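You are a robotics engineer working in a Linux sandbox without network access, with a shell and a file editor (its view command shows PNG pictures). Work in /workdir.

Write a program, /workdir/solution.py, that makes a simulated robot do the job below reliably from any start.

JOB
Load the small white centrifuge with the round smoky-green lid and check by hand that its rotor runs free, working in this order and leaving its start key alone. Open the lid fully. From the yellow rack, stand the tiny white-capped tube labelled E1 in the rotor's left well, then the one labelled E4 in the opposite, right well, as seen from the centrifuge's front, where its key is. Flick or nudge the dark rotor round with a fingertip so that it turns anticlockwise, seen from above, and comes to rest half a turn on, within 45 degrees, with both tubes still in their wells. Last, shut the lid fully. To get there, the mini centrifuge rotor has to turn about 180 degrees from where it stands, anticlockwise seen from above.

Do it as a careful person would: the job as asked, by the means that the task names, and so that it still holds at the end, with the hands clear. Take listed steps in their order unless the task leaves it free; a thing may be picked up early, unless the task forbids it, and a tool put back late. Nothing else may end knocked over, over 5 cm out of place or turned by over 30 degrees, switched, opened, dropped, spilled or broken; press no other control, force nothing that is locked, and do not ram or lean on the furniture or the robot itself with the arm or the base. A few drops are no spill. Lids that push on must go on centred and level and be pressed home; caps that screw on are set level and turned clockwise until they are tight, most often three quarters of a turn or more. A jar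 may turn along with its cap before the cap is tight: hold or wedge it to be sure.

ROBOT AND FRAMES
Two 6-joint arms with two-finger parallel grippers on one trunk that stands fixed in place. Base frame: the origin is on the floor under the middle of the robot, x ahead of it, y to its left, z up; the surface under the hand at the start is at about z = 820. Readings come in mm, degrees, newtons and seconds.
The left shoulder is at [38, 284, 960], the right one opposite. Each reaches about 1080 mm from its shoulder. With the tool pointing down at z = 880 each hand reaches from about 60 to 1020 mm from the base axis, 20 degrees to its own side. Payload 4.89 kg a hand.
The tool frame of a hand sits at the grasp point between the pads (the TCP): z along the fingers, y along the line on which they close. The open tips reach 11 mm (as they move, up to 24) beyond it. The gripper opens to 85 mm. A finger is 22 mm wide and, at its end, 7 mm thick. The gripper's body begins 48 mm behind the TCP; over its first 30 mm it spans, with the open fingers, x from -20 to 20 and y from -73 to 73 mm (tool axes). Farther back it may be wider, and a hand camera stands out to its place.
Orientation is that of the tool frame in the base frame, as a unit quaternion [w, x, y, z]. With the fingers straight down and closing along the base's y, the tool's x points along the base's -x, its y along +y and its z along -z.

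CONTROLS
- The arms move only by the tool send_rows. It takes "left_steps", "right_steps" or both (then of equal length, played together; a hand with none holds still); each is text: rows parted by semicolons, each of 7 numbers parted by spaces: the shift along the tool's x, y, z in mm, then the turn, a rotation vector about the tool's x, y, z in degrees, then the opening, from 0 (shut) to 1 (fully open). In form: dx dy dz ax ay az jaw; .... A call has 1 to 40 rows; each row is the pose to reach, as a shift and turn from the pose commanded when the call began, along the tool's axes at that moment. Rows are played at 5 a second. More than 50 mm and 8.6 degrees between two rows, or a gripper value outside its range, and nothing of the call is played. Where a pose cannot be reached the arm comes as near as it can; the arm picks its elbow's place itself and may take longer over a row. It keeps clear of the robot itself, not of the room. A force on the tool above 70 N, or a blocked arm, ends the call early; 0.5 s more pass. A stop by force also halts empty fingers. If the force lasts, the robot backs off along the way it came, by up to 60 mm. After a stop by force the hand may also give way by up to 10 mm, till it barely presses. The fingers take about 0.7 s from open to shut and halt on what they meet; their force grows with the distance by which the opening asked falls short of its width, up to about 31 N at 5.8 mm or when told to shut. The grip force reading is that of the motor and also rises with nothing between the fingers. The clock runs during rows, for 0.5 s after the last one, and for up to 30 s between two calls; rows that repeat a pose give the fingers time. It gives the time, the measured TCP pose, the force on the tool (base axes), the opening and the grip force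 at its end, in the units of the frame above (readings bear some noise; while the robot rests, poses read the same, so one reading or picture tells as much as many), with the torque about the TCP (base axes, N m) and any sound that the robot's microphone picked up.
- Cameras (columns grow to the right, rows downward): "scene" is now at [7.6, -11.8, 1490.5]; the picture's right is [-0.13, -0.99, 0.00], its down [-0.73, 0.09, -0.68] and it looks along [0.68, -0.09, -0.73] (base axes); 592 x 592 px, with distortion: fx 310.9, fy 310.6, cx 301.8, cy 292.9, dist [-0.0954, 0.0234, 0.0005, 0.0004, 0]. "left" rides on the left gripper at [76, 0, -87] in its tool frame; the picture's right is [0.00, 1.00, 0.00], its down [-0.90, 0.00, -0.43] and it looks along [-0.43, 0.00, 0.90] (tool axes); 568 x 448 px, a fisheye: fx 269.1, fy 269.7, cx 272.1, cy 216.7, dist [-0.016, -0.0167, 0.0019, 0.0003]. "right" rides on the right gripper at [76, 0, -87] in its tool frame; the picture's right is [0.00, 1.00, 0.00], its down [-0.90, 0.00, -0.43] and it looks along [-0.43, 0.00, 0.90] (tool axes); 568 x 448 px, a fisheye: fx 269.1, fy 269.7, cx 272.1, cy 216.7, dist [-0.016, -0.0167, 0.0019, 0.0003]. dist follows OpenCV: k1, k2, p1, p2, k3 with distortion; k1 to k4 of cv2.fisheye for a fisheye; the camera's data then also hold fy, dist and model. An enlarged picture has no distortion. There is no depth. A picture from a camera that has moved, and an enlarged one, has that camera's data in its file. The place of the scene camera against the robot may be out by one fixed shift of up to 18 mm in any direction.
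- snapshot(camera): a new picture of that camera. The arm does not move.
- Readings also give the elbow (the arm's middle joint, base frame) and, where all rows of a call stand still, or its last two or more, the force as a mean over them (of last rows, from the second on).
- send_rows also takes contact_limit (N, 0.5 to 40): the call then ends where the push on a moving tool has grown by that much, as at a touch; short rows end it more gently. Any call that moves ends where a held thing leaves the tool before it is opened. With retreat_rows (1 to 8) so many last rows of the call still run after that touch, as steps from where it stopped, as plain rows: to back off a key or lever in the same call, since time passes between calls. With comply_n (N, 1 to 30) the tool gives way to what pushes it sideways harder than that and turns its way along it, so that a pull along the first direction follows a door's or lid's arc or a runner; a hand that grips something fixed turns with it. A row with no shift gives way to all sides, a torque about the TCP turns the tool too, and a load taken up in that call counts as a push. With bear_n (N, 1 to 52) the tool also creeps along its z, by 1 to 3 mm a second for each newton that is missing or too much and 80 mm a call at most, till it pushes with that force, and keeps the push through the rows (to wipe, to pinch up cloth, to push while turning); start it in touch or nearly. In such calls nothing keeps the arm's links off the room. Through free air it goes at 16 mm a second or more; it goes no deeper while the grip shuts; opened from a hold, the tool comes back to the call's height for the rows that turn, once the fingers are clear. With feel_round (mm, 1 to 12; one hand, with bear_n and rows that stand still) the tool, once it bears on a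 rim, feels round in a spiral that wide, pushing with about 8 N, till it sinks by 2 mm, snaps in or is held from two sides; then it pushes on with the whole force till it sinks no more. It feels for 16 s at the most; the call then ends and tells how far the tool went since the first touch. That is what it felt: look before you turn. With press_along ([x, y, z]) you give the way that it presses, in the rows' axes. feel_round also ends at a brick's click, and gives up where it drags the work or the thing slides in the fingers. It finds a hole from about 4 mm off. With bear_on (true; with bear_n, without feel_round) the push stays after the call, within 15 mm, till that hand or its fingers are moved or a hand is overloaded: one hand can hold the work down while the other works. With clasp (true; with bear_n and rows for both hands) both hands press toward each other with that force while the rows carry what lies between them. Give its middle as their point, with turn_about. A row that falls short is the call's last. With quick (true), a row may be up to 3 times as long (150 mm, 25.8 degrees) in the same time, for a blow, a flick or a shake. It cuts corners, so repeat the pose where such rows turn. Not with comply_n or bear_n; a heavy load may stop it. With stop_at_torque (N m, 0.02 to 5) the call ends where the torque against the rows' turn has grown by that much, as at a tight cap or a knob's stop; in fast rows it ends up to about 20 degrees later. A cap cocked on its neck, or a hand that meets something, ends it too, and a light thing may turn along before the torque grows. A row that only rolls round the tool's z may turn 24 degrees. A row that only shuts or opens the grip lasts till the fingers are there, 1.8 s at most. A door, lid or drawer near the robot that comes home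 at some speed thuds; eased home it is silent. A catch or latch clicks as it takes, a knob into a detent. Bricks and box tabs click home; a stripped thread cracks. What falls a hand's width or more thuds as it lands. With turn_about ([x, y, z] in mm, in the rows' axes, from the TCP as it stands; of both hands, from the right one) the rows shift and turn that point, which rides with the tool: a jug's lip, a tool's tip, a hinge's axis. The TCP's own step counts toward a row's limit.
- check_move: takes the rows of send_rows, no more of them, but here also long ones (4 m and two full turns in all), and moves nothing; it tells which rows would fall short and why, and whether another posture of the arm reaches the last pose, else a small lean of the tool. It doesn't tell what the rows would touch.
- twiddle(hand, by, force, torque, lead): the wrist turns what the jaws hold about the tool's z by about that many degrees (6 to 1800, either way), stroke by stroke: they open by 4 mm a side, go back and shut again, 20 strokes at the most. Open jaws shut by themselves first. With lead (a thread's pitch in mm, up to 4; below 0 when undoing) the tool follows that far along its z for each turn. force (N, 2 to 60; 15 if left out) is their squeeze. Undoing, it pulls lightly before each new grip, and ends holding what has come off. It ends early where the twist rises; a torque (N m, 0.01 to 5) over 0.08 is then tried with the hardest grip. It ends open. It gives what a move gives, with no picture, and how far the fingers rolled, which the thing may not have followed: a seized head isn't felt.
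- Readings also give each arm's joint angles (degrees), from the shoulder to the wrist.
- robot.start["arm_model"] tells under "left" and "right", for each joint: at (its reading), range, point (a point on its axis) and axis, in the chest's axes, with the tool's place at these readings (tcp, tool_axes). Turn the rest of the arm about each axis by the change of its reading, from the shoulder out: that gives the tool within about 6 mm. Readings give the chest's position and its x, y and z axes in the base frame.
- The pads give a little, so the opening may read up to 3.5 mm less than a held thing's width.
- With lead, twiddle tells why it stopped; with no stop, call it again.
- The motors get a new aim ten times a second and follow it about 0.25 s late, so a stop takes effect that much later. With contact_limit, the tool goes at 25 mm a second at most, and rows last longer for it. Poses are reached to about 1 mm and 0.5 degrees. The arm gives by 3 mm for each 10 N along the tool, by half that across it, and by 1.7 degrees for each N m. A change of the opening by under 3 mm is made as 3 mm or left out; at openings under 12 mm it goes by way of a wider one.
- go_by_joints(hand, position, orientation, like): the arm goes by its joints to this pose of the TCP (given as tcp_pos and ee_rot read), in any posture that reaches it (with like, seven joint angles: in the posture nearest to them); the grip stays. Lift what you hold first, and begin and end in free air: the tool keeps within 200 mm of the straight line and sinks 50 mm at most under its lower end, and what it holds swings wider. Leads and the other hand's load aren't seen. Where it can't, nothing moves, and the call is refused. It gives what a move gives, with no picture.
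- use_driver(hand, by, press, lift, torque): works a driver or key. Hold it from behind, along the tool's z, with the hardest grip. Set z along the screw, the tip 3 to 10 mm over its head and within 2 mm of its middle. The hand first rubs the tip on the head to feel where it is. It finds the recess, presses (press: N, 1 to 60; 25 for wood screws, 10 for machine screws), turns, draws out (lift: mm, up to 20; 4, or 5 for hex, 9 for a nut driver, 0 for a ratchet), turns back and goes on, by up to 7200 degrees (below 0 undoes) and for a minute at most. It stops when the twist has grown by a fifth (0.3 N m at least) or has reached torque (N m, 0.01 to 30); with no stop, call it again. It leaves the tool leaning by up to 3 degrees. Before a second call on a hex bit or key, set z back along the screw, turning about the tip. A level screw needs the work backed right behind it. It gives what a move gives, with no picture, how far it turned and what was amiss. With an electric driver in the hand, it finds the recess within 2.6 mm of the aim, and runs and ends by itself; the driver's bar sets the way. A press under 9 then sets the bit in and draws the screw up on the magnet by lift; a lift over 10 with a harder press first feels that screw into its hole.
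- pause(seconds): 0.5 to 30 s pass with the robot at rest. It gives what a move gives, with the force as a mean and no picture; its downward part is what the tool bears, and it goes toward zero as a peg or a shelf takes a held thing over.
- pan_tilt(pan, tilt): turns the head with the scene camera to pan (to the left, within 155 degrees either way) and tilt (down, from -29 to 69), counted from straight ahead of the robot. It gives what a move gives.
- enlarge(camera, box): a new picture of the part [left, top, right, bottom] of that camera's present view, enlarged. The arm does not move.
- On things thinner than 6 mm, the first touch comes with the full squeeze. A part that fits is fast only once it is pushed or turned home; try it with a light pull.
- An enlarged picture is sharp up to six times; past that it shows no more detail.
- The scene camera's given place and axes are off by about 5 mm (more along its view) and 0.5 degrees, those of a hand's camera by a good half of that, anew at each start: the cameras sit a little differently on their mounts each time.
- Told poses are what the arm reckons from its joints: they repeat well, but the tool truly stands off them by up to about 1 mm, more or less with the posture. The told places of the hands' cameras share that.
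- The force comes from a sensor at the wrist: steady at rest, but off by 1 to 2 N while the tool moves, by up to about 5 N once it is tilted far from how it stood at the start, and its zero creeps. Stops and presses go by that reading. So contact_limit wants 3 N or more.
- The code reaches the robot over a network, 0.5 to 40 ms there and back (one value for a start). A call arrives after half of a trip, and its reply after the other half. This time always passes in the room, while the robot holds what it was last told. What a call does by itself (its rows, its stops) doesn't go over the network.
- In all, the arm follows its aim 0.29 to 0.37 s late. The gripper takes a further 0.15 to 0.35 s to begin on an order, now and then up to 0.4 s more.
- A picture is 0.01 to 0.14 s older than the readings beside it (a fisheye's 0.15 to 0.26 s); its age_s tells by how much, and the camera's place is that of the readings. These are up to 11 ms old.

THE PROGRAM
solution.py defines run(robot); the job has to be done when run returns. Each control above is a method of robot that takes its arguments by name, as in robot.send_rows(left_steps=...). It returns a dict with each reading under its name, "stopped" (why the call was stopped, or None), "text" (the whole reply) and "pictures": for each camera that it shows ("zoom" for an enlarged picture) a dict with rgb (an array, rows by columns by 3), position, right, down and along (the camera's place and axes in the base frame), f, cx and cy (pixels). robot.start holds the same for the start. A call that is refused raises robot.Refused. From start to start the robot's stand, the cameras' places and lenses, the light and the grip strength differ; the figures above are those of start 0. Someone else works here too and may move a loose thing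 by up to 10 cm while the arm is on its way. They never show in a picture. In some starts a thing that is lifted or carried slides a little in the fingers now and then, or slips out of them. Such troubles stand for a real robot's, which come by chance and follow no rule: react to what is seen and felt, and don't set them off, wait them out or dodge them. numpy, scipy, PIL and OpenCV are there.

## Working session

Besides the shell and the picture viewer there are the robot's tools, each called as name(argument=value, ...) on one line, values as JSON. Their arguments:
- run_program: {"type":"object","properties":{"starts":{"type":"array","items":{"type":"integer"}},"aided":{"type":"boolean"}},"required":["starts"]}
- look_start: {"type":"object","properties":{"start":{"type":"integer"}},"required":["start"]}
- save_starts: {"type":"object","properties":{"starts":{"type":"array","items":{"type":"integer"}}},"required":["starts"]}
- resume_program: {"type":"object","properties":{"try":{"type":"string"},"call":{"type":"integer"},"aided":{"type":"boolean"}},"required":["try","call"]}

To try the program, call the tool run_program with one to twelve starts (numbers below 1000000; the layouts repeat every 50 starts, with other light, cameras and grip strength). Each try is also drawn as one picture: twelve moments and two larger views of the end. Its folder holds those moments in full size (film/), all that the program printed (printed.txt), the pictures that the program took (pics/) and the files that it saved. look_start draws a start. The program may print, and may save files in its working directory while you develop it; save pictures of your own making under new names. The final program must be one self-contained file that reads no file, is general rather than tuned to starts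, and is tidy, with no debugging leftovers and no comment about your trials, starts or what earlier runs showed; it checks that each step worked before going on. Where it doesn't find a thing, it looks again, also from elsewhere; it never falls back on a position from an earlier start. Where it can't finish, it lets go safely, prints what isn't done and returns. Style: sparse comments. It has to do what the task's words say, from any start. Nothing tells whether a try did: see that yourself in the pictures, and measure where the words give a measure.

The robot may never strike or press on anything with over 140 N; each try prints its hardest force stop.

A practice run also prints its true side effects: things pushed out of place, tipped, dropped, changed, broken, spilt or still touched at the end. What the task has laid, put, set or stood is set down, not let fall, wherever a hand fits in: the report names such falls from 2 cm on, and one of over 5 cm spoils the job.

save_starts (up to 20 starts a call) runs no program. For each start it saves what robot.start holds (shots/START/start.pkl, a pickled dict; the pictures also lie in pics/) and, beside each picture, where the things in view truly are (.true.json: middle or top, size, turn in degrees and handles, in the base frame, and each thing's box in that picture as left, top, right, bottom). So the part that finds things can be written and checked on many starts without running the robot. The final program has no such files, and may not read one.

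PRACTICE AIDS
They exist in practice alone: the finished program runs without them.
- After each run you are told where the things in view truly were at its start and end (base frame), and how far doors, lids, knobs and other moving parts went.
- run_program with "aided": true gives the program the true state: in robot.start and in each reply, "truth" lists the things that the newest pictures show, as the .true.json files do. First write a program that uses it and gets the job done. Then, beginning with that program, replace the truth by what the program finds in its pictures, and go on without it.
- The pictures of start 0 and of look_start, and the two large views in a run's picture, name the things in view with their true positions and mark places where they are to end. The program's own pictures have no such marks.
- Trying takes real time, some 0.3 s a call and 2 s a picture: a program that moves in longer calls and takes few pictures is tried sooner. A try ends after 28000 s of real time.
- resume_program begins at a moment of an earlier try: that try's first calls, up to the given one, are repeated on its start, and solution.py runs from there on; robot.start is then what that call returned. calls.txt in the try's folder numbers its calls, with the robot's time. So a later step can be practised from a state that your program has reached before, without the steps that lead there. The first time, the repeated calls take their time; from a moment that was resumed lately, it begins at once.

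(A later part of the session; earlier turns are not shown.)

run_program(starts=[10,11,12,13,14,15,16,17,18,19,20,21], aided=true)

```text
start 10: the program ran to its end; ended at 241 s after 134 calls; force stops 0; side effects: none; picture: runs/016_start10/film.png
truly, at the start (base frame, mm): mini centrifuge lid middle [711.0, -50.0, 935.0], turned to -0.0 degrees (shut 0.0, open 100.0); micro tube middle [560.0, -9.0, 849.0], turned -84.0 degrees; micro tube middle [560.0, -71.0, 849.0], turned -104.0 degrees; sample tube middle [566.0, 171.0, 879.0], turned -92.0 degrees; sample tube middle [566.0, 142.0, 879.0], turned -100.0 degrees; sample tube middle [566.0, 200.0, 879.0], turned -75.0 degrees; sample tube middle [566.0, 229.0, 879.0], turned -74.0 degrees; sample tube middle [566.0, 258.0, 879.0], turned -115.0 degrees; sample tube middle [595.0, 229.0, 879.0], turned -102.0 degrees; sample tube middle [595.0, 258.0, 879.0], turned -101.0 degrees; tube rack middle [580.0, 200.0, 847.0], turned -90.0 degrees; block heater power switch middle [644.0, 136.0, 866.0], turned to -7.0 degrees (shut -7.0, open 7.0); block heater setpoint dial middle [641.0, 192.0, 862.0], turned to 0.0 degrees (shut 0.0, open 270.0); mini centrifuge start key middle [613.0, -15.0, 847.0], slid to -0.0 (shut 0.0, open 2.0); micro tube rack middle [570.0, -40.0, 831.0], turned -90.0 degrees
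truly, at the end (base frame, mm): mini centrifuge lid middle [712.0, -50.0, 935.0], turned to -0.0 degrees (shut 0.0, open 100.0); micro tube middle [714.0, -84.0, 897.0], turned 95.0 degrees; mini centrifuge left well top [714.0, -84.0, 872.0], turned 88.0 degrees; micro tube middle [716.0, -16.0, 897.0], turned 75.0 degrees; mini centrifuge right well top [717.0, -16.0, 872.0], turned 88.0 degrees; mini centrifuge rotor middle [715.0, -50.0, 876.0], turned to 178.0 degrees (shut 0.0, open 360.0); sample tube middle [566.0, 258.0, 879.0], turned -115.0 degrees; sample tube middle [566.0, 229.0, 879.0], turned -74.0 degrees; sample tube middle [595.0, 258.0, 879.0], turned -101.0 degrees; sample tube middle [566.0, 200.0, 879.0], turned -75.0 degrees; sample tube middle [595.0, 229.0, 879.0], turned -102.0 degrees; sample tube middle [566.0, 171.0, 879.0], turned -92.0 degrees; sample tube middle [566.0, 142.0, 879.0], turned -100.0 degrees; lab spoon middle [545.0, -382.0, 822.0], turned -90.0 degrees; tube rack middle [580.0, 200.0, 847.0], turned -90.0 degrees; beaker middle [590.0, 460.0, 857.0], turned -90.0 degrees
truly, parts that move: mini centrifuge lid turns from 0 (shut) to 100 (open) degrees: -0 at the start, -0 to 100 on the way, -0 at the end; block heater power switch turns from -7 (shut) to 7 (open) degrees: -7 at the start, -7 to -7 on the way, -7 at the end; block heater setpoint dial turns from 0 (shut) to 270 (open) degrees: 0 at the start, 0 to 0 on the way, 0 at the end; mini centrifuge start key slides from 0 (shut) to 2 (open) mm: -0 at the start, -0 to -0 on the way, -0 at the end; lab timer add key slides from 0 (shut) to 2 (open) mm: -0 at the start, -0 to -0 on the way, -0 at the end; mini centrifuge rotor turns from 0 (shut) to 360 (open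) degrees: 0 at the start, -0.1 to 178 on the way, 178 at the end; middle island cupboard left drawer slides from 0 (shut) to 390 (open) mm: 0 at the start, 0 to 0 on the way, 0 at the end
Done: both tubes are loaded, the rotor ran free for half a turn and the lid is shut.

start 11: the program ran to its end; ended at 240 s after 130 calls; force stops 0; side effects: none; picture: runs/016_start11/film.png
truly, at the start (base frame, mm): mini centrifuge lid middle [711.0, 0.0, 935.0], turned to -0.0 degrees (shut 0.0, open 100.0); micro tube middle [560.0, 41.0, 849.0], turned -84.0 degrees; micro tube middle [560.0, -21.0, 849.0], turned -104.0 degrees; sample tube middle [566.0, 192.0, 879.0], turned -100.0 degrees; sample tube middle [566.0, 221.0, 879.0], turned -92.0 degrees; sample tube middle [566.0, 250.0, 879.0], turned -75.0 degrees; sample tube middle [566.0, 279.0, 879.0], turned -74.0 degrees; sample tube middle [566.0, 308.0, 879.0], turned -115.0 degrees; sample tube middle [595.0, 279.0, 879.0], turned -102.0 degrees; sample tube middle [595.0, 308.0, 879.0], turned -101.0 degrees; tube rack middle [580.0, 250.0, 847.0], turned -90.0 degrees; block heater power switch middle [644.0, 186.0, 866.0], turned to -7.0 degrees (shut -7.0, open 7.0); block heater setpoint dial middle [641.0, 242.0, 862.0], turned to 0.0 degrees (shut 0.0, open 270.0)
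truly, at the end (base frame, mm): mini centrifuge lid middle [711.0, 0.0, 935.0], turned to -0.0 degrees (shut 0.0, open 100.0); micro tube middle [715.0, -34.0, 897.0], turned 96.0 degrees; mini centrifuge left well top [715.0, -34.0, 872.0], turned 89.0 degrees; micro tube middle [716.0, 34.0, 897.0], turned 75.0 degrees; mini centrifuge right well top [716.0, 34.0, 872.0], turned 89.0 degrees; mini centrifuge rotor middle [715.0, 0.0, 876.0], turned to 179.1 degrees (shut 0.0, open 360.0); sample tube middle [566.0, 308.0, 879.0], turned -115.0 degrees; sample tube middle [566.0, 279.0, 879.0], turned -74.0 degrees; sample tube middle [566.0, 250.0, 879.0], turned -75.0 degrees; sample tube middle [595.0, 308.0, 879.0], turned -101.0 degrees; sample tube middle [595.0, 279.0, 879.0], turned -102.0 degrees; sample tube middle [566.0, 221.0, 879.0], turned -92.0 degrees; sample tube middle [566.0, 192.0, 879.0], turned -100.0 degrees; tube rack middle [580.0, 250.0, 847.0], turned -90.0 degrees; lab spoon middle [545.0, -332.0, 822.0], turned -90.0 degrees; block heater setpoint dial middle [641.0, 242.0, 862.0], turned to 0.0 degrees (shut 0.0, open 270.0)
truly, parts that move: mini centrifuge lid turns from 0 (shut) to 100 (open) degrees: -0 at the start, -0 to 100 on the way, -0 at the end; block heater power switch turns from -7 (shut) to 7 (open) degrees: -7 at the start, -7 to -7 on the way, -7 at the end; block heater setpoint dial turns from 0 (shut) to 270 (open) degrees: 0 at the start, 0 to 0 on the way, 0 at the end; lab timer add key slides from 0 (shut) to 2 (open) mm: -0 at the start, -0 to -0 on the way, -0 at the end; lab timer start key slides from 0 (shut) to 2 (open) mm: -0 at the start, -0 to -0 on the way, -0 at the end; mini centrifuge start key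 slides from 0 (shut) to 2 (open) mm: -0 at the start, -0 to -0 on the way, -0 at the end; mini centrifuge rotor turns from 0 (shut) to 360 (open) degrees: 0 at the start, 0 to 179.1 on the way, 179.1 at the end; middle island cupboard left drawer slides from 0 (shut) to 390 (open) mm: 0 at the start, 0 to 0 on the way, 0 at the end
Done: both tubes are loaded, the rotor ran free for half a turn and the lid is shut.

start 12: the program ran to its end; ended at 246 s after 134 calls; force stops 0; side effects: none; picture: runs/016_start12/film.png
truly, at the start (base frame, mm): mini centrifuge lid middle [761.0, 50.0, 935.0], turned to -0.0 degrees (shut 0.0, open 100.0); micro tube middle [610.0, 91.0, 849.0], turned -84.0 degrees; micro tube middle [610.0, 29.0, 849.0], turned -104.0 degrees; sample tube middle [616.0, 242.0, 879.0], turned -100.0 degrees; sample tube middle [616.0, 271.0, 879.0], turned -92.0 degrees
truly, at the end (base frame, mm): mini centrifuge lid middle [761.0, 50.0, 935.0], turned to -0.0 degrees (shut 0.0, open 100.0); micro tube middle [764.0, 16.0, 897.0], turned 95.0 degrees; mini centrifuge left well top [764.0, 16.0, 872.0], turned 88.0 degrees; micro tube middle [766.0, 83.0, 897.0], turned 75.0 degrees; mini centrifuge right well top [766.0, 84.0, 872.0], turned 88.0 degrees; mini centrifuge rotor middle [765.0, 50.0, 876.0], turned to 178.1 degrees (shut 0.0, open 360.0); sample tube middle [616.0, 329.0, 879.0], turned -74.0 degrees; sample tube middle [616.0, 358.0, 879.0], turned -115.0 degrees; sample tube middle [616.0, 300.0, 879.0], turned -75.0 degrees; sample tube middle [616.0, 271.0, 879.0], turned -92.0 degrees; sample tube middle [616.0, 242.0, 879.0], turned -100.0 degrees; sample tube middle [645.0, 329.0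, 879.0], turned -102.0 degrees; sample tube middle [645.0, 358.0, 879.0], turned -101.0 degrees; tube rack middle [630.0, 300.0, 847.0], turned -90.0 degrees; lab spoon middle [595.0, -282.0, 822.0], turned -90.0 degrees; lab timer clear key middle [639.0, -441.0, 843.0], slid to -0.0 (shut 0.0, open 2.0)
truly, parts that move: mini centrifuge lid turns from 0 (shut) to 100 (open) degrees: -0 at the start, -0 to 100 on the way, -0 at the end; block heater setpoint dial turns from 0 (shut) to 270 (open) degrees: 0 at the start, 0 to 0 on the way, 0 at the end; block heater power switch turns from -7 (shut) to 7 (open) degrees: -7 at the start, -7 to -7 on the way, -7 at the end; lab timer add key slides from 0 (shut) to 2 (open) mm: -0 at the start, -0 to -0 on the way, -0 at the end; lab timer start key slides from 0 (shut) to 2 (open) mm: -0 at the start, -0 to -0 on the way, -0 at the end; lab timer clear key slides from 0 (shut) to 2 (open) mm: -0 at the start, -0 to -0 on the way, -0 at the end; mini centrifuge start key slides from 0 (shut) to 2 (open) mm: -0 at the start, -0 to -0 on the way, -0 at the end; mini centrifuge rotor turns from 0 (shut) to 360 (open) degrees: 0 at the start, -0.2 to 178.1 on the way, 178.1 at the end
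Done: both tubes are loaded, the rotor ran free for half a turn and the lid is shut.

start 13: the program ran to its end; ended at 241 s after 133 calls; force stops 0; side effects: none; picture: runs/016_start13/film.png
truly, at the start (base frame, mm): mini centrifuge lid middle [661.0, 0.0, 935.0], turned to -0.0 degrees (shut 0.0, open 100.0); micro tube middle [510.0, 41.0, 849.0], turned -84.0 degrees; micro tube middle [510.0, -21.0, 849.0], turned -104.0 degrees; sample tube middle [516.0, 192.0, 879.0], turned -100.0 degrees; sample tube middle [516.0, 221.0, 879.0], turned -92.0 degrees; sample tube middle [516.0, 250.0, 879.0], turned -75.0 degrees; sample tube middle [516.0, 279.0, 879.0], turned -74.0 degrees; sample tube middle [545.0, 279.0, 879.0], turned -102.0 degrees; sample tube middle [516.0, 308.0, 879.0], turned -115.0 degrees; sample tube middle [545.0, 308.0, 879.0], turned -101.0 degrees; block heater power switch middle [594.0, 186.0, 866.0], turned to -7.0 degrees (shut -7.0, open 7.0); tube rack middle [530.0, 250.0, 847.0], turned -90.0 degrees; block heater setpoint dial middle [591.0, 242.0, 862.0], turned to 0.0 degrees (shut 0.0, open 270.0); lab bottle middle [850.0, 141.0, 1206.0], turned -71.0 degrees; lab bottle middle [849.0, 240.0, 1206.0], turned -89.0 degrees; reagent bottle middle [837.0, -226.0, 1190.0], turned -95.0 degrees
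truly, at the end (base frame, mm): mini centrifuge lid middle [661.0, 0.0, 935.0], turned to -0.0 degrees (shut 0.0, open 100.0); micro tube middle [663.0, -34.0, 897.0], turned 93.0 degrees; mini centrifuge left well top [663.0, -34.0, 872.0], turned 87.0 degrees; micro tube middle [667.0, 34.0, 897.0], turned 73.0 degrees; mini centrifuge right well top [667.0, 34.0, 872.0], turned 87.0 degrees; mini centrifuge rotor middle [665.0, 0.0, 876.0], turned to 176.9 degrees (shut 0.0, open 360.0); sample tube middle [516.0, 308.0, 879.0], turned -115.0 degrees; sample tube middle [516.0, 279.0, 879.0], turned -74.0 degrees; sample tube middle [545.0, 308.0, 879.0], turned -101.0 degrees; sample tube middle [516.0, 250.0, 879.0], turned -75.0 degrees; sample tube middle [545.0, 279.0, 879.0], turned -102.0 degrees; sample tube middle [516.0, 221.0, 879.0], turned -92.0 degrees; sample tube middle [516.0, 192.0, 879.0], turned -100.0 degrees; tube rack middle [530.0, 250.0, 847.0], turned -90.0 degrees; block heater setpoint dial middle [591.0, 242.0, 862.0], turned to 0.0 degrees (shut 0.0, open 270.0); lab spoon middle [495.0, -332.0, 822.0], turned -90.0 degrees
truly, parts that move: mini centrifuge lid turns from 0 (shut) to 100 (open) degrees: -0 at the start, -0 to 100 on the way, -0 at the end; block heater power switch turns from -7 (shut) to 7 (open) degrees: -7 at the start, -7 to -7 on the way, -7 at the end; block heater setpoint dial turns from 0 (shut) to 270 (open) degrees: 0 at the start, 0 to 0 on the way, 0 at the end; lab timer add key slides from 0 (shut) to 2 (open) mm: -0 at the start, -0 to -0 on the way, -0 at the end; mini centrifuge start key slides from 0 (shut) to 2 (open) mm: -0 at the start, -0 to -0 on the way, -0 at the end; mini centrifuge rotor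 turns from 0 (shut) to 360 (open) degrees: 0 at the start, 0 to 176.9 on the way, 176.9 at the end; middle island cupboard left drawer slides from 0 (shut) to 390 (open) mm: 0 at the start, 0 to 0 on the way, 0 at the end
Done: both tubes are loaded, the rotor ran free for half a turn and the lid is shut.

start 14: the program ran to its end; ended at 245 s after 131 calls; force stops 0; side effects: none; picture: runs/016_start14/film.png
truly, at the start (base frame, mm): mini centrifuge lid middle [761.0, 0.0, 935.0], turned to -0.0 degrees (shut 0.0, open 100.0); micro tube middle [610.0, 41.0, 849.0], turned -84.0 degrees; micro tube middle [610.0, -21.0, 849.0], turned -104.0 degrees; sample tube middle [616.0, 192.0, 879.0], turned -100.0 degrees; sample tube middle [616.0, 221.0, 879.0], turned -92.0 degrees; sample tube middle [616.0, 250.0, 879.0], turned -75.0 degrees; sample tube middle [616.0, 279.0, 879.0], turned -74.0 degrees; sample tube middle [616.0, 308.0, 879.0], turned -115.0 degrees; sample tube middle [645.0, 279.0, 879.0], turned -102.0 degrees; sample tube middle [645.0, 308.0, 879.0], turned -101.0 degrees; tube rack middle [630.0, 250.0, 847.0], turned -90.0 degrees; block heater power switch middle [694.0, 186.0, 866.0], turned to -7.0 degrees (shut -7.0, open 7.0); block heater setpoint dial middle [691.0, 242.0, 862.0], turned to 0.0 degrees (shut 0.0, open 270.0); reagent bottle middle [937.0, -226.0, 1190.0], turned -95.0 degrees; beaker middle [700.0, -350.0, 857.0], turned -90.0 degrees; lab spoon middle [595.0, -332.0, 822.0], turned -90.0 degrees
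truly, at the end (base frame, mm): mini centrifuge lid middle [761.0, 0.0, 935.0], turned to -0.0 degrees (shut 0.0, open 100.0); micro tube middle [764.0, -34.0, 897.0], turned 95.0 degrees; mini centrifuge left well top [764.0, -34.0, 872.0], turned 88.0 degrees; micro tube middle [766.0, 34.0, 897.0], turned 75.0 degrees; mini centrifuge right well top [766.0, 34.0, 872.0], turned 88.0 degrees; mini centrifuge rotor middle [765.0, 0.0, 876.0], turned to 178.2 degrees (shut 0.0, open 360.0); sample tube middle [616.0, 308.0, 879.0], turned -115.0 degrees; sample tube middle [616.0, 279.0, 879.0], turned -74.0 degrees; sample tube middle [616.0, 250.0, 879.0], turned -75.0 degrees; sample tube middle [616.0, 221.0, 879.0], turned -92.0 degrees; sample tube middle [645.0, 308.0, 879.0], turned -101.0 degrees; sample tube middle [645.0, 279.0, 879.0], turned -102.0 degrees; sample tube middle [616.0, 192.0, 879.0], turned -100.0 degrees; lab spoon middle [595.0, -332.0, 822.0], turned -90.0 degrees; tube rack middle [630.0, 250.0, 847.0], turned -90.0 degrees; lab timer add key middle [648.0, -444.0, 843.0], slid to -0.0 (shut 0.0, open 2.0)
truly, parts that move: mini centrifuge lid turns from 0 (shut) to 100 (open) degrees: -0 at the start, -0 to 100 on the way, -0 at the end; block heater power switch turns from -7 (shut) to 7 (open) degrees: -7 at the start, -7 to -7 on the way, -7 at the end; block heater setpoint dial turns from 0 (shut) to 270 (open) degrees: 0 at the start, 0 to 0 on the way, 0 at the end; lab timer add key slides from 0 (shut) to 2 (open) mm: -0 at the start, -0 to -0 on the way, -0 at the end; lab timer start key slides from 0 (shut) to 2 (open) mm: -0 at the start, -0 to -0 on the way, -0 at the end; mini centrifuge start key slides from 0 (shut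) to 2 (open) mm: -0 at the start, -0 to -0 on the way, -0 at the end; mini centrifuge rotor turns from 0 (shut) to 360 (open) degrees: 0 at the start, -0.7 to 178.2 on the way, 178.2 at the end; middle island cupboard left drawer slides from 0 (shut) to 390 (open) mm: 0 at the start, 0 to 0 on the way, 0 at the end
Done: both tubes are loaded, the rotor ran free for half a turn and the lid is shut.

start 15: the program ran to its end; ended at 246 s after 132 calls; force stops 0; side effects: none; picture: runs/016_start15/film.png
truly, at the start (base frame, mm): mini centrifuge lid middle [711.0, 50.0, 935.0], turned to -0.0 degrees (shut 0.0, open 100.0); micro tube middle [560.0, 91.0, 849.0], turned -84.0 degrees; micro tube middle [560.0, 29.0, 849.0], turned -104.0 degrees; sample tube middle [566.0, 242.0, 879.0], turned -100.0 degrees; sample tube middle [566.0, 271.0, 879.0], turned -92.0 degrees; sample tube middle [566.0, 300.0, 879.0], turned -75.0 degrees; sample tube middle [566.0, 329.0, 879.0], turned -74.0 degrees; sample tube middle [595.0, 329.0, 879.0], turned -102.0 degrees; sample tube middle [566.0, 358.0, 879.0], turned -115.0 degrees; sample tube middle [595.0, 358.0, 879.0], turned -101.0 degrees; block heater power switch middle [644.0, 236.0, 866.0], turned to -7.0 degrees (shut -7.0, open 7.0); block heater setpoint dial middle [641.0, 292.0, 862.0], turned to 0.0 degrees (shut 0.0, open 270.0); lab bottle middle [900.0, 191.0, 1206.0], turned -71.0 degrees; tube rack middle [580.0, 300.0, 847.0], turned -90.0 degrees; lab bottle middle [899.0, 290.0, 1206.0], turned -89.0 degrees; reagent bottle middle [887.0, 69.0, 1190.0], turned -82.0 degrees
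truly, at the end (base frame, mm): mini centrifuge lid middle [711.0, 50.0, 935.0], turned to -0.0 degrees (shut 0.0, open 100.0); micro tube middle [714.0, 16.0, 897.0], turned 95.0 degrees; mini centrifuge left well top [714.0, 16.0, 872.0], turned 88.0 degrees; micro tube middle [716.0, 83.0, 897.0], turned 75.0 degrees; mini centrifuge right well top [717.0, 84.0, 872.0], turned 88.0 degrees; mini centrifuge rotor middle [715.0, 50.0, 876.0], turned to 177.6 degrees (shut 0.0, open 360.0); sample tube middle [566.0, 329.0, 879.0], turned -74.0 degrees; sample tube middle [566.0, 358.0, 879.0], turned -115.0 degrees; sample tube middle [566.0, 300.0, 879.0], turned -75.0 degrees; sample tube middle [566.0, 271.0, 879.0], turned -92.0 degrees; sample tube middle [566.0, 242.0, 879.0], turned -100.0 degrees; sample tube middle [595.0, 329.0, 879.0], turned -102.0 degrees; sample tube middle [595.0, 358.0, 879.0], turned -101.0 degrees; tube rack middle [580.0, 300.0, 847.0], turned -90.0 degrees; lab spoon middle [545.0, -282.0, 822.0], turned -90.0 degrees; lab timer add key middle [598.0, -394.0, 843.0], slid to -0.0 (shut 0.0, open 2.0)
truly, parts that move: mini centrifuge lid turns from 0 (shut) to 100 (open) degrees: -0 at the start, -0 to 100 on the way, -0 at the end; block heater power switch turns from -7 (shut) to 7 (open) degrees: -7 at the start, -7 to -7 on the way, -7 at the end; block heater setpoint dial turns from 0 (shut) to 270 (open) degrees: 0 at the start, 0 to 0 on the way, 0 at the end; lab timer add key slides from 0 (shut) to 2 (open) mm: -0 at the start, -0 to -0 on the way, -0 at the end; lab timer start key slides from 0 (shut) to 2 (open) mm: -0 at the start, -0 to -0 on the way, -0 at the end; lab timer clear key slides from 0 (shut) to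 2 (open) mm: -0 at the start, -0 to -0 on the way, -0 at the end; mini centrifuge start key slides from 0 (shut) to 2 (open) mm: -0 at the start, -0 to -0 on the way, -0 at the end; mini centrifuge rotor turns from 0 (shut) to 360 (open) degrees: 0 at the start, 0 to 177.6 on the way, 177.6 at the end
Done: both tubes are loaded, the rotor ran free for half a turn and the lid is shut.

start 16: the program ran to its end; ended at 247 s after 132 calls; force stops 0; side effects: none; picture: runs/016_start16/film.png
truly, at the start (base frame, mm): mini centrifuge lid middle [711.0, -50.0, 935.0], turned to -0.0 degrees (shut 0.0, open 100.0); micro tube middle [560.0, -9.0, 849.0], turned -84.0 degrees; micro tube middle [560.0, -71.0, 849.0], turned -104.0 degrees; sample tube middle [566.0, 171.0, 879.0], turned -92.0 degrees; sample tube middle [566.0, 142.0, 879.0], turned -100.0 degrees; sample tube middle [566.0, 200.0, 879.0], turned -75.0 degrees; sample tube middle [566.0, 229.0, 879.0], turned -74.0 degrees; sample tube middle [566.0, 258.0, 879.0], turned -115.0 degrees; sample tube middle [595.0, 229.0, 879.0], turned -102.0 degrees; reagent bottle middle [887.0, -276.0, 1190.0], turned -95.0 degrees; sample tube middle [595.0, 258.0, 879.0], turned -101.0 degrees; reagent bottle middle [892.0, -194.0, 1190.0], turned -78.0 degrees; reagent bottle middle [890.0, -356.0, 1190.0], turned -70.0 degrees; tube rack middle [580.0, 200.0, 847.0], turned -90.0 degrees; reagent bottle middle [890.0, -112.0, 1190.0], turned -71.0 degrees; block heater power switch middle [644.0, 136.0, 866.0], turned to -7.0 degrees (shut -7.0, open 7.0)
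truly, at the end (base frame, mm): mini centrifuge lid middle [711.0, -50.0, 935.0], turned to -0.0 degrees (shut 0.0, open 100.0); micro tube middle [713.0, -84.0, 897.0], turned 93.0 degrees; mini centrifuge left well top [713.0, -84.0, 872.0], turned 87.0 degrees; micro tube middle [717.0, -16.0, 897.0], turned 73.0 degrees; mini centrifuge right well top [717.0, -16.0, 872.0], turned 87.0 degrees; mini centrifuge rotor middle [715.0, -50.0, 876.0], turned to 177.0 degrees (shut 0.0, open 360.0); sample tube middle [566.0, 258.0, 879.0], turned -115.0 degrees; sample tube middle [566.0, 229.0, 879.0], turned -74.0 degrees; sample tube middle [595.0, 258.0, 879.0], turned -101.0 degrees; sample tube middle [566.0, 200.0, 879.0], turned -75.0 degrees; sample tube middle [595.0, 229.0, 879.0], turned -102.0 degrees; sample tube middle [566.0, 171.0, 879.0], turned -92.0 degrees; sample tube middle [566.0, 142.0, 879.0], turned -100.0 degrees; lab spoon middle [545.0, -382.0, 822.0], turned -90.0 degrees; tube rack middle [580.0, 200.0, 847.0], turned -90.0 degrees; beaker middle [590.0, 460.0, 857.0], turned -90.0 degrees
truly, parts that move: mini centrifuge lid turns from 0 (shut) to 100 (open) degrees: -0 at the start, -0 to 100 on the way, -0 at the end; block heater power switch turns from -7 (shut) to 7 (open) degrees: -7 at the start, -7 to -7 on the way, -7 at the end; block heater setpoint dial turns from 0 (shut) to 270 (open) degrees: 0 at the start, 0 to 0 on the way, 0 at the end; lab timer add key slides from 0 (shut) to 2 (open) mm: -0 at the start, -0 to -0 on the way, -0 at the end; mini centrifuge start key slides from 0 (shut) to 2 (open) mm: -0 at the start, -0 to -0 on the way, -0 at the end; mini centrifuge rotor turns from 0 (shut) to 360 (open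) degrees: 0 at the start, 0 to 177 on the way, 177 at the end; middle island cupboard left drawer slides from 0 (shut) to 390 (open) mm: 0 at the start, 0 to 0 on the way, 0 at the end
Done: both tubes are loaded, the rotor ran free for half a turn and the lid is shut.

start 17: the program ran to its end; ended at 248 s after 132 calls; force stops 0; side effects: none; picture: runs/016_start17/film.png
truly, at the start (base frame, mm): mini centrifuge lid middle [711.0, 0.0, 935.0], turned to -0.0 degrees (shut 0.0, open 100.0); micro tube middle [560.0, 41.0, 849.0], turned -84.0 degrees; micro tube middle [560.0, -21.0, 849.0], turned -104.0 degrees; reagent bottle middle [887.0, -226.0, 1190.0], turned -95.0 degrees; reagent bottle middle [892.0, -144.0, 1190.0], turned -78.0 degrees; reagent bottle middle [890.0, -306.0, 1190.0], turned -70.0 degrees; reagent bottle middle [890.0, -62.0, 1190.0], turned -71.0 degrees; sample tube middle [566.0, 192.0, 879.0], turned -100.0 degrees; sample tube middle [566.0, 221.0, 879.0], turned -92.0 degrees; sample tube middle [566.0, 250.0, 879.0], turned -75.0 degrees; reagent bottle middle [887.0, -381.0, 1190.0], turned -73.0 degrees; beaker middle [650.0, -350.0, 857.0], turned -90.0 degrees; sample tube middle [566.0, 279.0, 879.0], turned -74.0 degrees; test weight middle [680.0, -150.0, 843.0], turned 180.0 degrees; sample tube middle [566.0, 308.0, 879.0], turned -115.0 degrees; lab spoon middle [545.0, -332.0, 822.0], turned -90.0 degrees
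truly, at the end (base frame, mm): mini centrifuge lid middle [711.0, 0.0, 935.0], turned to -0.0 degrees (shut 0.0, open 100.0); micro tube middle [713.0, -35.0, 897.0], turned 94.0 degrees; mini centrifuge left well top [714.0, -34.0, 872.0], turned 88.0 degrees; micro tube middle [716.0, 34.0, 897.0], turned 74.0 degrees; mini centrifuge right well top [716.0, 34.0, 872.0], turned 88.0 degrees; mini centrifuge rotor middle [715.0, 0.0, 876.0], turned to 177.8 degrees (shut 0.0, open 360.0); sample tube middle [566.0, 308.0, 879.0], turned -115.0 degrees; sample tube middle [566.0, 279.0, 879.0], turned -74.0 degrees; sample tube middle [566.0, 250.0, 879.0], turned -75.0 degrees; sample tube middle [595.0, 308.0, 879.0], turned -101.0 degrees; sample tube middle [595.0, 279.0, 879.0], turned -102.0 degrees; sample tube middle [566.0, 221.0, 879.0], turned -92.0 degrees; sample tube middle [566.0, 192.0, 879.0], turned -100.0 degrees; tube rack middle [580.0, 250.0, 847.0], turned -90.0 degrees; lab spoon middle [545.0, -332.0, 822.0], turned -90.0 degrees; block heater setpoint dial middle [641.0, 242.0, 862.0], turned to 0.0 degrees (shut 0.0, open 270.0)
truly, parts that move: mini centrifuge lid turns from 0 (shut) to 100 (open) degrees: -0 at the start, -0 to 100 on the way, -0 at the end; block heater setpoint dial turns from 0 (shut) to 270 (open) degrees: 0 at the start, 0 to 0 on the way, 0 at the end; lab timer add key slides from 0 (shut) to 2 (open) mm: -0 at the start, -0 to -0 on the way, -0 at the end; lab timer start key slides from 0 (shut) to 2 (open) mm: -0 at the start, -0 to -0 on the way, -0 at the end; block heater power switch turns from -7 (shut) to 7 (open) degrees: -7 at the start, -7 to -7 on the way, -7 at the end; mini centrifuge start key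 slides from 0 (shut) to 2 (open) mm: -0 at the start, -0 to -0 on the way, -0 at the end; mini centrifuge rotor turns from 0 (shut) to 360 (open) degrees: 0 at the start, -0.1 to 177.8 on the way, 177.8 at the end; middle island cupboard left drawer slides from 0 (shut) to 390 (open) mm: 0 at the start, 0 to 0 on the way, 0 at the end
Done: both tubes are loaded, the rotor ran free for half a turn and the lid is shut.

start 18: the program ran to its end; ended at 68 s after 32 calls; force stops 0; side effects: none; picture: runs/016_start18/film.png
truly, at the start (base frame, mm): mini centrifuge lid middle [761.0, 50.0, 935.0], turned to -0.0 degrees (shut 0.0, open 100.0); micro tube middle [610.0, 91.0, 849.0], turned -84.0 degrees; micro tube middle [610.0, 29.0, 849.0], turned -104.0 degrees; lab spoon middle [595.0, -282.0, 822.0], turned -90.0 degrees; sample tube middle [616.0, 242.0, 879.0], turned -100.0 degrees; sample tube middle [616.0, 271.0, 879.0], turned -92.0 degrees; sample tube middle [616.0, 300.0, 879.0], turned -75.0 degrees; micro tube rack middle [620.0, 60.0, 831.0], turned -90.0 degrees
truly, at the end (base frame, mm): mini centrifuge lid middle [762.0, 50.0, 935.0], turned to -0.0 degrees (shut 0.0, open 100.0); micro tube middle [610.0, 91.0, 849.0], turned -84.0 degrees; micro tube middle [610.0, 29.0, 849.0], turned -104.0 degrees; mini centrifuge right well top [766.0, 16.0, 872.0], turned -90.0 degrees; sample tube middle [616.0, 329.0, 879.0], turned -74.0 degrees; sample tube middle [616.0, 300.0, 879.0], turned -75.0 degrees; sample tube middle [616.0, 358.0, 879.0], turned -115.0 degrees; sample tube middle [616.0, 271.0, 879.0], turned -92.0 degrees; sample tube middle [616.0, 242.0, 879.0], turned -100.0 degrees; sample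 tube middle [645.0, 329.0, 879.0], turned -102.0 degrees; sample tube middle [645.0, 358.0, 879.0], turned -101.0 degrees; tube rack middle [630.0, 300.0, 847.0], turned -90.0 degrees; lab spoon middle [595.0, -282.0, 822.0], turned -90.0 degrees; lab timer start key middle [644.0, -417.0, 843.0], slid to -0.0 (shut 0.0, open 2.0); lab timer clear key middle [639.0, -441.0, 843.0], slid to -0.0 (shut 0.0, open 2.0); block heater setpoint dial middle [691.0, 292.0, 862.0], turned to 0.0 degrees (shut 0.0, open 270.0)
truly, parts that move: mini centrifuge lid turns from 0 (shut) to 100 (open) degrees: -0 at the start, -0 to -0 on the way, -0 at the end; block heater setpoint dial turns from 0 (shut) to 270 (open) degrees: 0 at the start, 0 to 0 on the way, 0 at the end; block heater power switch turns from -7 (shut) to 7 (open) degrees: -7 at the start, -7 to -7 on the way, -7 at the end; lab timer add key slides from 0 (shut) to 2 (open) mm: -0 at the start, -0 to -0 on the way, -0 at the end; lab timer start key slides from 0 (shut) to 2 (open) mm: -0 at the start, -0 to -0 on the way, -0 at the end; lab timer clear key slides from 0 (shut) to 2 (open) mm: -0 at the start, -0 to -0 on the way, -0 at the end; mini centrifuge start key slides from 0 (shut) to 2 (open) mm: -0 at the start, -0 to -0 on the way, -0 at the end
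Stopped because the lid is not to be seen. Not done: open the lid; stand E1 in the left well; stand E4 in the right well; turn the rotor half a turn; shut the lid.

start 19: the program ran to its end; ended at 247 s after 134 calls; force stops 0; side effects: none; picture: runs/016_start19/film.png
truly, at the start (base frame, mm): mini centrifuge lid middle [661.0, 0.0, 935.0], turned to -0.0 degrees (shut 0.0, open 100.0); micro tube middle [510.0, 41.0, 849.0], turned -84.0 degrees; micro tube middle [510.0, -21.0, 849.0], turned -104.0 degrees; sample tube middle [516.0, 192.0, 879.0], turned -100.0 degrees; sample tube middle [516.0, 221.0, 879.0], turned -92.0 degrees; sample tube middle [516.0, 250.0, 879.0], turned -75.0 degrees; lab bottle middle [849.0, 240.0, 1206.0], turned -89.0 degrees; sample tube middle [516.0, 279.0, 879.0], turned -74.0 degrees; sample tube middle [545.0, 279.0, 879.0], turned -102.0 degrees; lab bottle middle [850.0, 141.0, 1206.0], turned -71.0 degrees; sample tube middle [516.0, 308.0, 879.0], turned -115.0 degrees; sample tube middle [545.0, 308.0, 879.0], turned -101.0 degrees; block heater power switch middle [594.0, 186.0, 866.0], turned to -7.0 degrees (shut -7.0, open 7.0); block heater setpoint dial middle [591.0, 242.0, 862.0], turned to 0.0 degrees (shut 0.0, open 270.0); tube rack middle [530.0, 250.0, 847.0], turned -90.0 degrees; reagent bottle middle [837.0, 19.0, 1190.0], turned -82.0 degrees
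truly, at the end (base frame, mm): mini centrifuge lid middle [661.0, 0.0, 935.0], turned to -0.0 degrees (shut 0.0, open 100.0); micro tube middle [663.0, -34.0, 897.0], turned 94.0 degrees; mini centrifuge left well top [663.0, -34.0, 872.0], turned 87.0 degrees; micro tube middle [667.0, 34.0, 897.0], turned 73.0 degrees; mini centrifuge right well top [667.0, 34.0, 872.0], turned 87.0 degrees; mini centrifuge rotor middle [665.0, 0.0, 876.0], turned to 176.7 degrees (shut 0.0, open 360.0); sample tube middle [516.0, 308.0, 879.0], turned -115.0 degrees; sample tube middle [516.0, 279.0, 879.0], turned -74.0 degrees; sample tube middle [545.0, 308.0, 879.0], turned -101.0 degrees; sample tube middle [516.0, 250.0, 879.0], turned -75.0 degrees; sample tube middle [545.0, 279.0, 879.0], turned -102.0 degrees; sample tube middle [516.0, 221.0, 879.0], turned -92.0 degrees; sample tube middle [516.0, 192.0, 879.0], turned -100.0 degrees; tube rack middle [530.0, 250.0, 847.0], turned -90.0 degrees; lab spoon middle [495.0, -332.0, 822.0], turned -90.0 degrees; block heater setpoint dial middle [591.0, 242.0, 862.0], turned to 0.0 degrees (shut 0.0, open 270.0)
truly, parts that move: mini centrifuge lid turns from 0 (shut) to 100 (open) degrees: -0 at the start, -0 to 100 on the way, -0 at the end; block heater power switch turns from -7 (shut) to 7 (open) degrees: -7 at the start, -7 to -7 on the way, -7 at the end; block heater setpoint dial turns from 0 (shut) to 270 (open) degrees: 0 at the start, 0 to 0 on the way, 0 at the end; lab timer add key slides from 0 (shut) to 2 (open) mm: -0 at the start, -0 to -0 on the way, -0 at the end; lab timer start key slides from 0 (shut) to 2 (open) mm: -0 at the start, -0 to -0 on the way, -0 at the end; mini centrifuge start key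 slides from 0 (shut) to 2 (open) mm: -0 at the start, -0 to -0 on the way, -0 at the end; mini centrifuge rotor turns from 0 (shut) to 360 (open) degrees: 0 at the start, -0.1 to 176.7 on the way, 176.7 at the end; middle island cupboard left drawer slides from 0 (shut) to 390 (open) mm: 0 at the start, 0 to 0 on the way, 0 at the end
Done: both tubes are loaded, the rotor ran free for half a turn and the lid is shut.

start 20: the program ran to its end; ended at 247 s after 131 calls; force stops 0; side effects: none; picture: runs/016_start20/film.png
truly, at the start (base frame, mm): mini centrifuge lid middle [761.0, 0.0, 935.0], turned to -0.0 degrees (shut 0.0, open 100.0); micro tube middle [610.0, 41.0, 849.0], turned -84.0 degrees; micro tube middle [610.0, -21.0, 849.0], turned -104.0 degrees; sample tube middle [616.0, 221.0, 879.0], turned -92.0 degrees; sample tube middle [616.0, 250.0, 879.0], turned -75.0 degrees; sample tube middle [616.0, 192.0, 879.0], turned -100.0 degrees; sample tube middle [616.0, 279.0, 879.0], turned -74.0 degrees; sample tube middle [616.0, 308.0, 879.0], turned -115.0 degrees; sample tube middle [645.0, 279.0, 879.0], turned -102.0 degrees; sample tube middle [645.0, 308.0, 879.0], turned -101.0 degrees; tube rack middle [630.0, 250.0, 847.0], turned -90.0 degrees; block heater setpoint dial middle [691.0, 242.0, 862.0], turned to 0.0 degrees (shut 0.0, open 270.0); block heater power switch middle [694.0, 186.0, 866.0], turned to -7.0 degrees (shut -7.0, open 7.0); micro tube rack middle [620.0, 10.0, 831.0], turned -90.0 degrees; block heater middle [805.0, 250.0, 877.0], turned -90.0 degrees; lab bottle middle [949.0, 240.0, 1206.0], turned -89.0 degrees
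truly, at the end (base frame, mm): mini centrifuge lid middle [761.0, 0.0, 935.0], turned to -0.0 degrees (shut 0.0, open 100.0); micro tube middle [764.0, -34.0, 897.0], turned 94.0 degrees; mini centrifuge left well top [764.0, -34.0, 872.0], turned 88.0 degrees; micro tube middle [766.0, 33.0, 897.0], turned 74.0 degrees; mini centrifuge right well top [766.0, 34.0, 872.0], turned 88.0 degrees; mini centrifuge rotor middle [765.0, 0.0, 876.0], turned to 178.1 degrees (shut 0.0, open 360.0); sample tube middle [616.0, 308.0, 879.0], turned -115.0 degrees; sample tube middle [616.0, 279.0, 879.0], turned -74.0 degrees; sample tube middle [616.0, 250.0, 879.0], turned -75.0 degrees; sample tube middle [616.0, 221.0, 879.0], turned -92.0 degrees; sample tube middle [645.0, 308.0, 879.0], turned -101.0 degrees; sample tube middle [645.0, 279.0, 879.0], turned -102.0 degrees; sample tube middle [616.0, 192.0, 879.0], turned -100.0 degrees; lab spoon middle [595.0, -332.0, 822.0], turned -90.0 degrees; tube rack middle [630.0, 250.0, 847.0], turned -90.0 degrees; lab timer add key middle [648.0, -444.0, 843.0], slid to -0.0 (shut 0.0, open 2.0)
truly, parts that move: mini centrifuge lid turns from 0 (shut) to 100 (open) degrees: -0 at the start, -0 to 100 on the way, -0 at the end; block heater setpoint dial turns from 0 (shut) to 270 (open) degrees: 0 at the start, 0 to 0 on the way, 0 at the end; block heater power switch turns from -7 (shut) to 7 (open) degrees: -7 at the start, -7 to -7 on the way, -7 at the end; lab timer add key slides from 0 (shut) to 2 (open) mm: -0 at the start, -0 to -0 on the way, -0 at the end; lab timer start key slides from 0 (shut) to 2 (open) mm: -0 at the start, -0 to -0 on the way, -0 at the end; mini centrifuge start key slides from 0 (shut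) to 2 (open) mm: -0 at the start, -0 to -0 on the way, -0 at the end; mini centrifuge rotor turns from 0 (shut) to 360 (open) degrees: 0 at the start, 0 to 178.1 on the way, 178.1 at the end; middle island cupboard left drawer slides from 0 (shut) to 390 (open) mm: 0 at the start, 0 to 0 on the way, 0 at the end
Done: both tubes are loaded, the rotor ran free for half a turn and the lid is shut.

start 21: the program ran to its end; ended at 240 s after 133 calls; force stops 0; side effects: none; picture: runs/016_start21/film.png
truly, at the start (base frame, mm): mini centrifuge lid middle [711.0, 50.0, 935.0], turned to -0.0 degrees (shut 0.0, open 100.0); micro tube middle [560.0, 91.0, 849.0], turned -84.0 degrees; micro tube middle [560.0, 29.0, 849.0], turned -104.0 degrees; sample tube middle [566.0, 242.0, 879.0], turned -100.0 degrees; sample tube middle [566.0, 271.0, 879.0], turned -92.0 degrees; sample tube middle [566.0, 300.0, 879.0], turned -75.0 degrees; sample tube middle [566.0, 329.0, 879.0], turned -74.0 degrees; sample tube middle [566.0, 358.0, 879.0], turned -115.0 degrees; sample tube middle [595.0, 329.0, 879.0], turned -102.0 degrees; sample tube middle [595.0, 358.0, 879.0], turned -101.0 degrees; tube rack middle [580.0, 300.0, 847.0], turned -90.0 degrees; block heater power switch middle [644.0, 236.0, 866.0], turned to -7.0 degrees (shut -7.0, open 7.0)
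truly, at the end (base frame, mm): mini centrifuge lid middle [711.0, 50.0, 935.0], turned to -0.0 degrees (shut 0.0, open 100.0); micro tube middle [715.0, 17.0, 897.0], turned 97.0 degrees; mini centrifuge left well top [715.0, 16.0, 872.0], turned 90.0 degrees; micro tube middle [715.0, 84.0, 897.0], turned 77.0 degrees; mini centrifuge right well top [715.0, 84.0, 872.0], turned 90.0 degrees; mini centrifuge rotor middle [715.0, 50.0, 876.0], turned to 180.1 degrees (shut 0.0, open 360.0); sample tube middle [566.0, 329.0, 879.0], turned -74.0 degrees; sample tube middle [566.0, 358.0, 879.0], turned -115.0 degrees; sample tube middle [566.0, 300.0, 879.0], turned -75.0 degrees; sample tube middle [566.0, 271.0, 879.0], turned -92.0 degrees; sample tube middle [566.0, 242.0, 879.0], turned -100.0 degrees; sample tube middle [595.0, 329.0, 879.0], turned -102.0 degrees; sample tube middle [595.0, 358.0, 879.0], turned -101.0 degrees; tube rack middle [580.0, 300.0, 847.0], turned -90.0 degrees; lab spoon middle [545.0, -282.0, 822.0], turned -90.0 degrees; lab timer add key middle [598.0, -393.0, 843.0], slid to -0.0 (shut 0.0, open 2.0)
truly, parts that move: mini centrifuge lid turns from 0 (shut) to 100 (open) degrees: -0 at the start, -0 to 100 on the way, -0 at the end; block heater power switch turns from -7 (shut) to 7 (open) degrees: -7 at the start, -7 to -7 on the way, -7 at the end; block heater setpoint dial turns from 0 (shut) to 270 (open) degrees: 0 at the start, 0 to 0 on the way, 0 at the end; lab timer add key slides from 0 (shut) to 2 (open) mm: -0 at the start, -0 to -0 on the way, -0 at the end; lab timer start key slides from 0 (shut) to 2 (open) mm: -0 at the start, -0 to -0 on the way, -0 at the end; lab timer clear key slides from 0 (shut) to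 2 (open) mm: -0 at the start, -0 to -0 on the way, -0 at the end; mini centrifuge start key slides from 0 (shut) to 2 (open) mm: -0 at the start, -0 to -0 on the way, -0 at the end; mini centrifuge rotor turns from 0 (shut) to 360 (open) degrees: 0 at the start, -0.4 to 180.1 on the way, 180.1 at the end
Done: both tubes are loaded, the rotor ran free for half a turn and the lid is shut.
```

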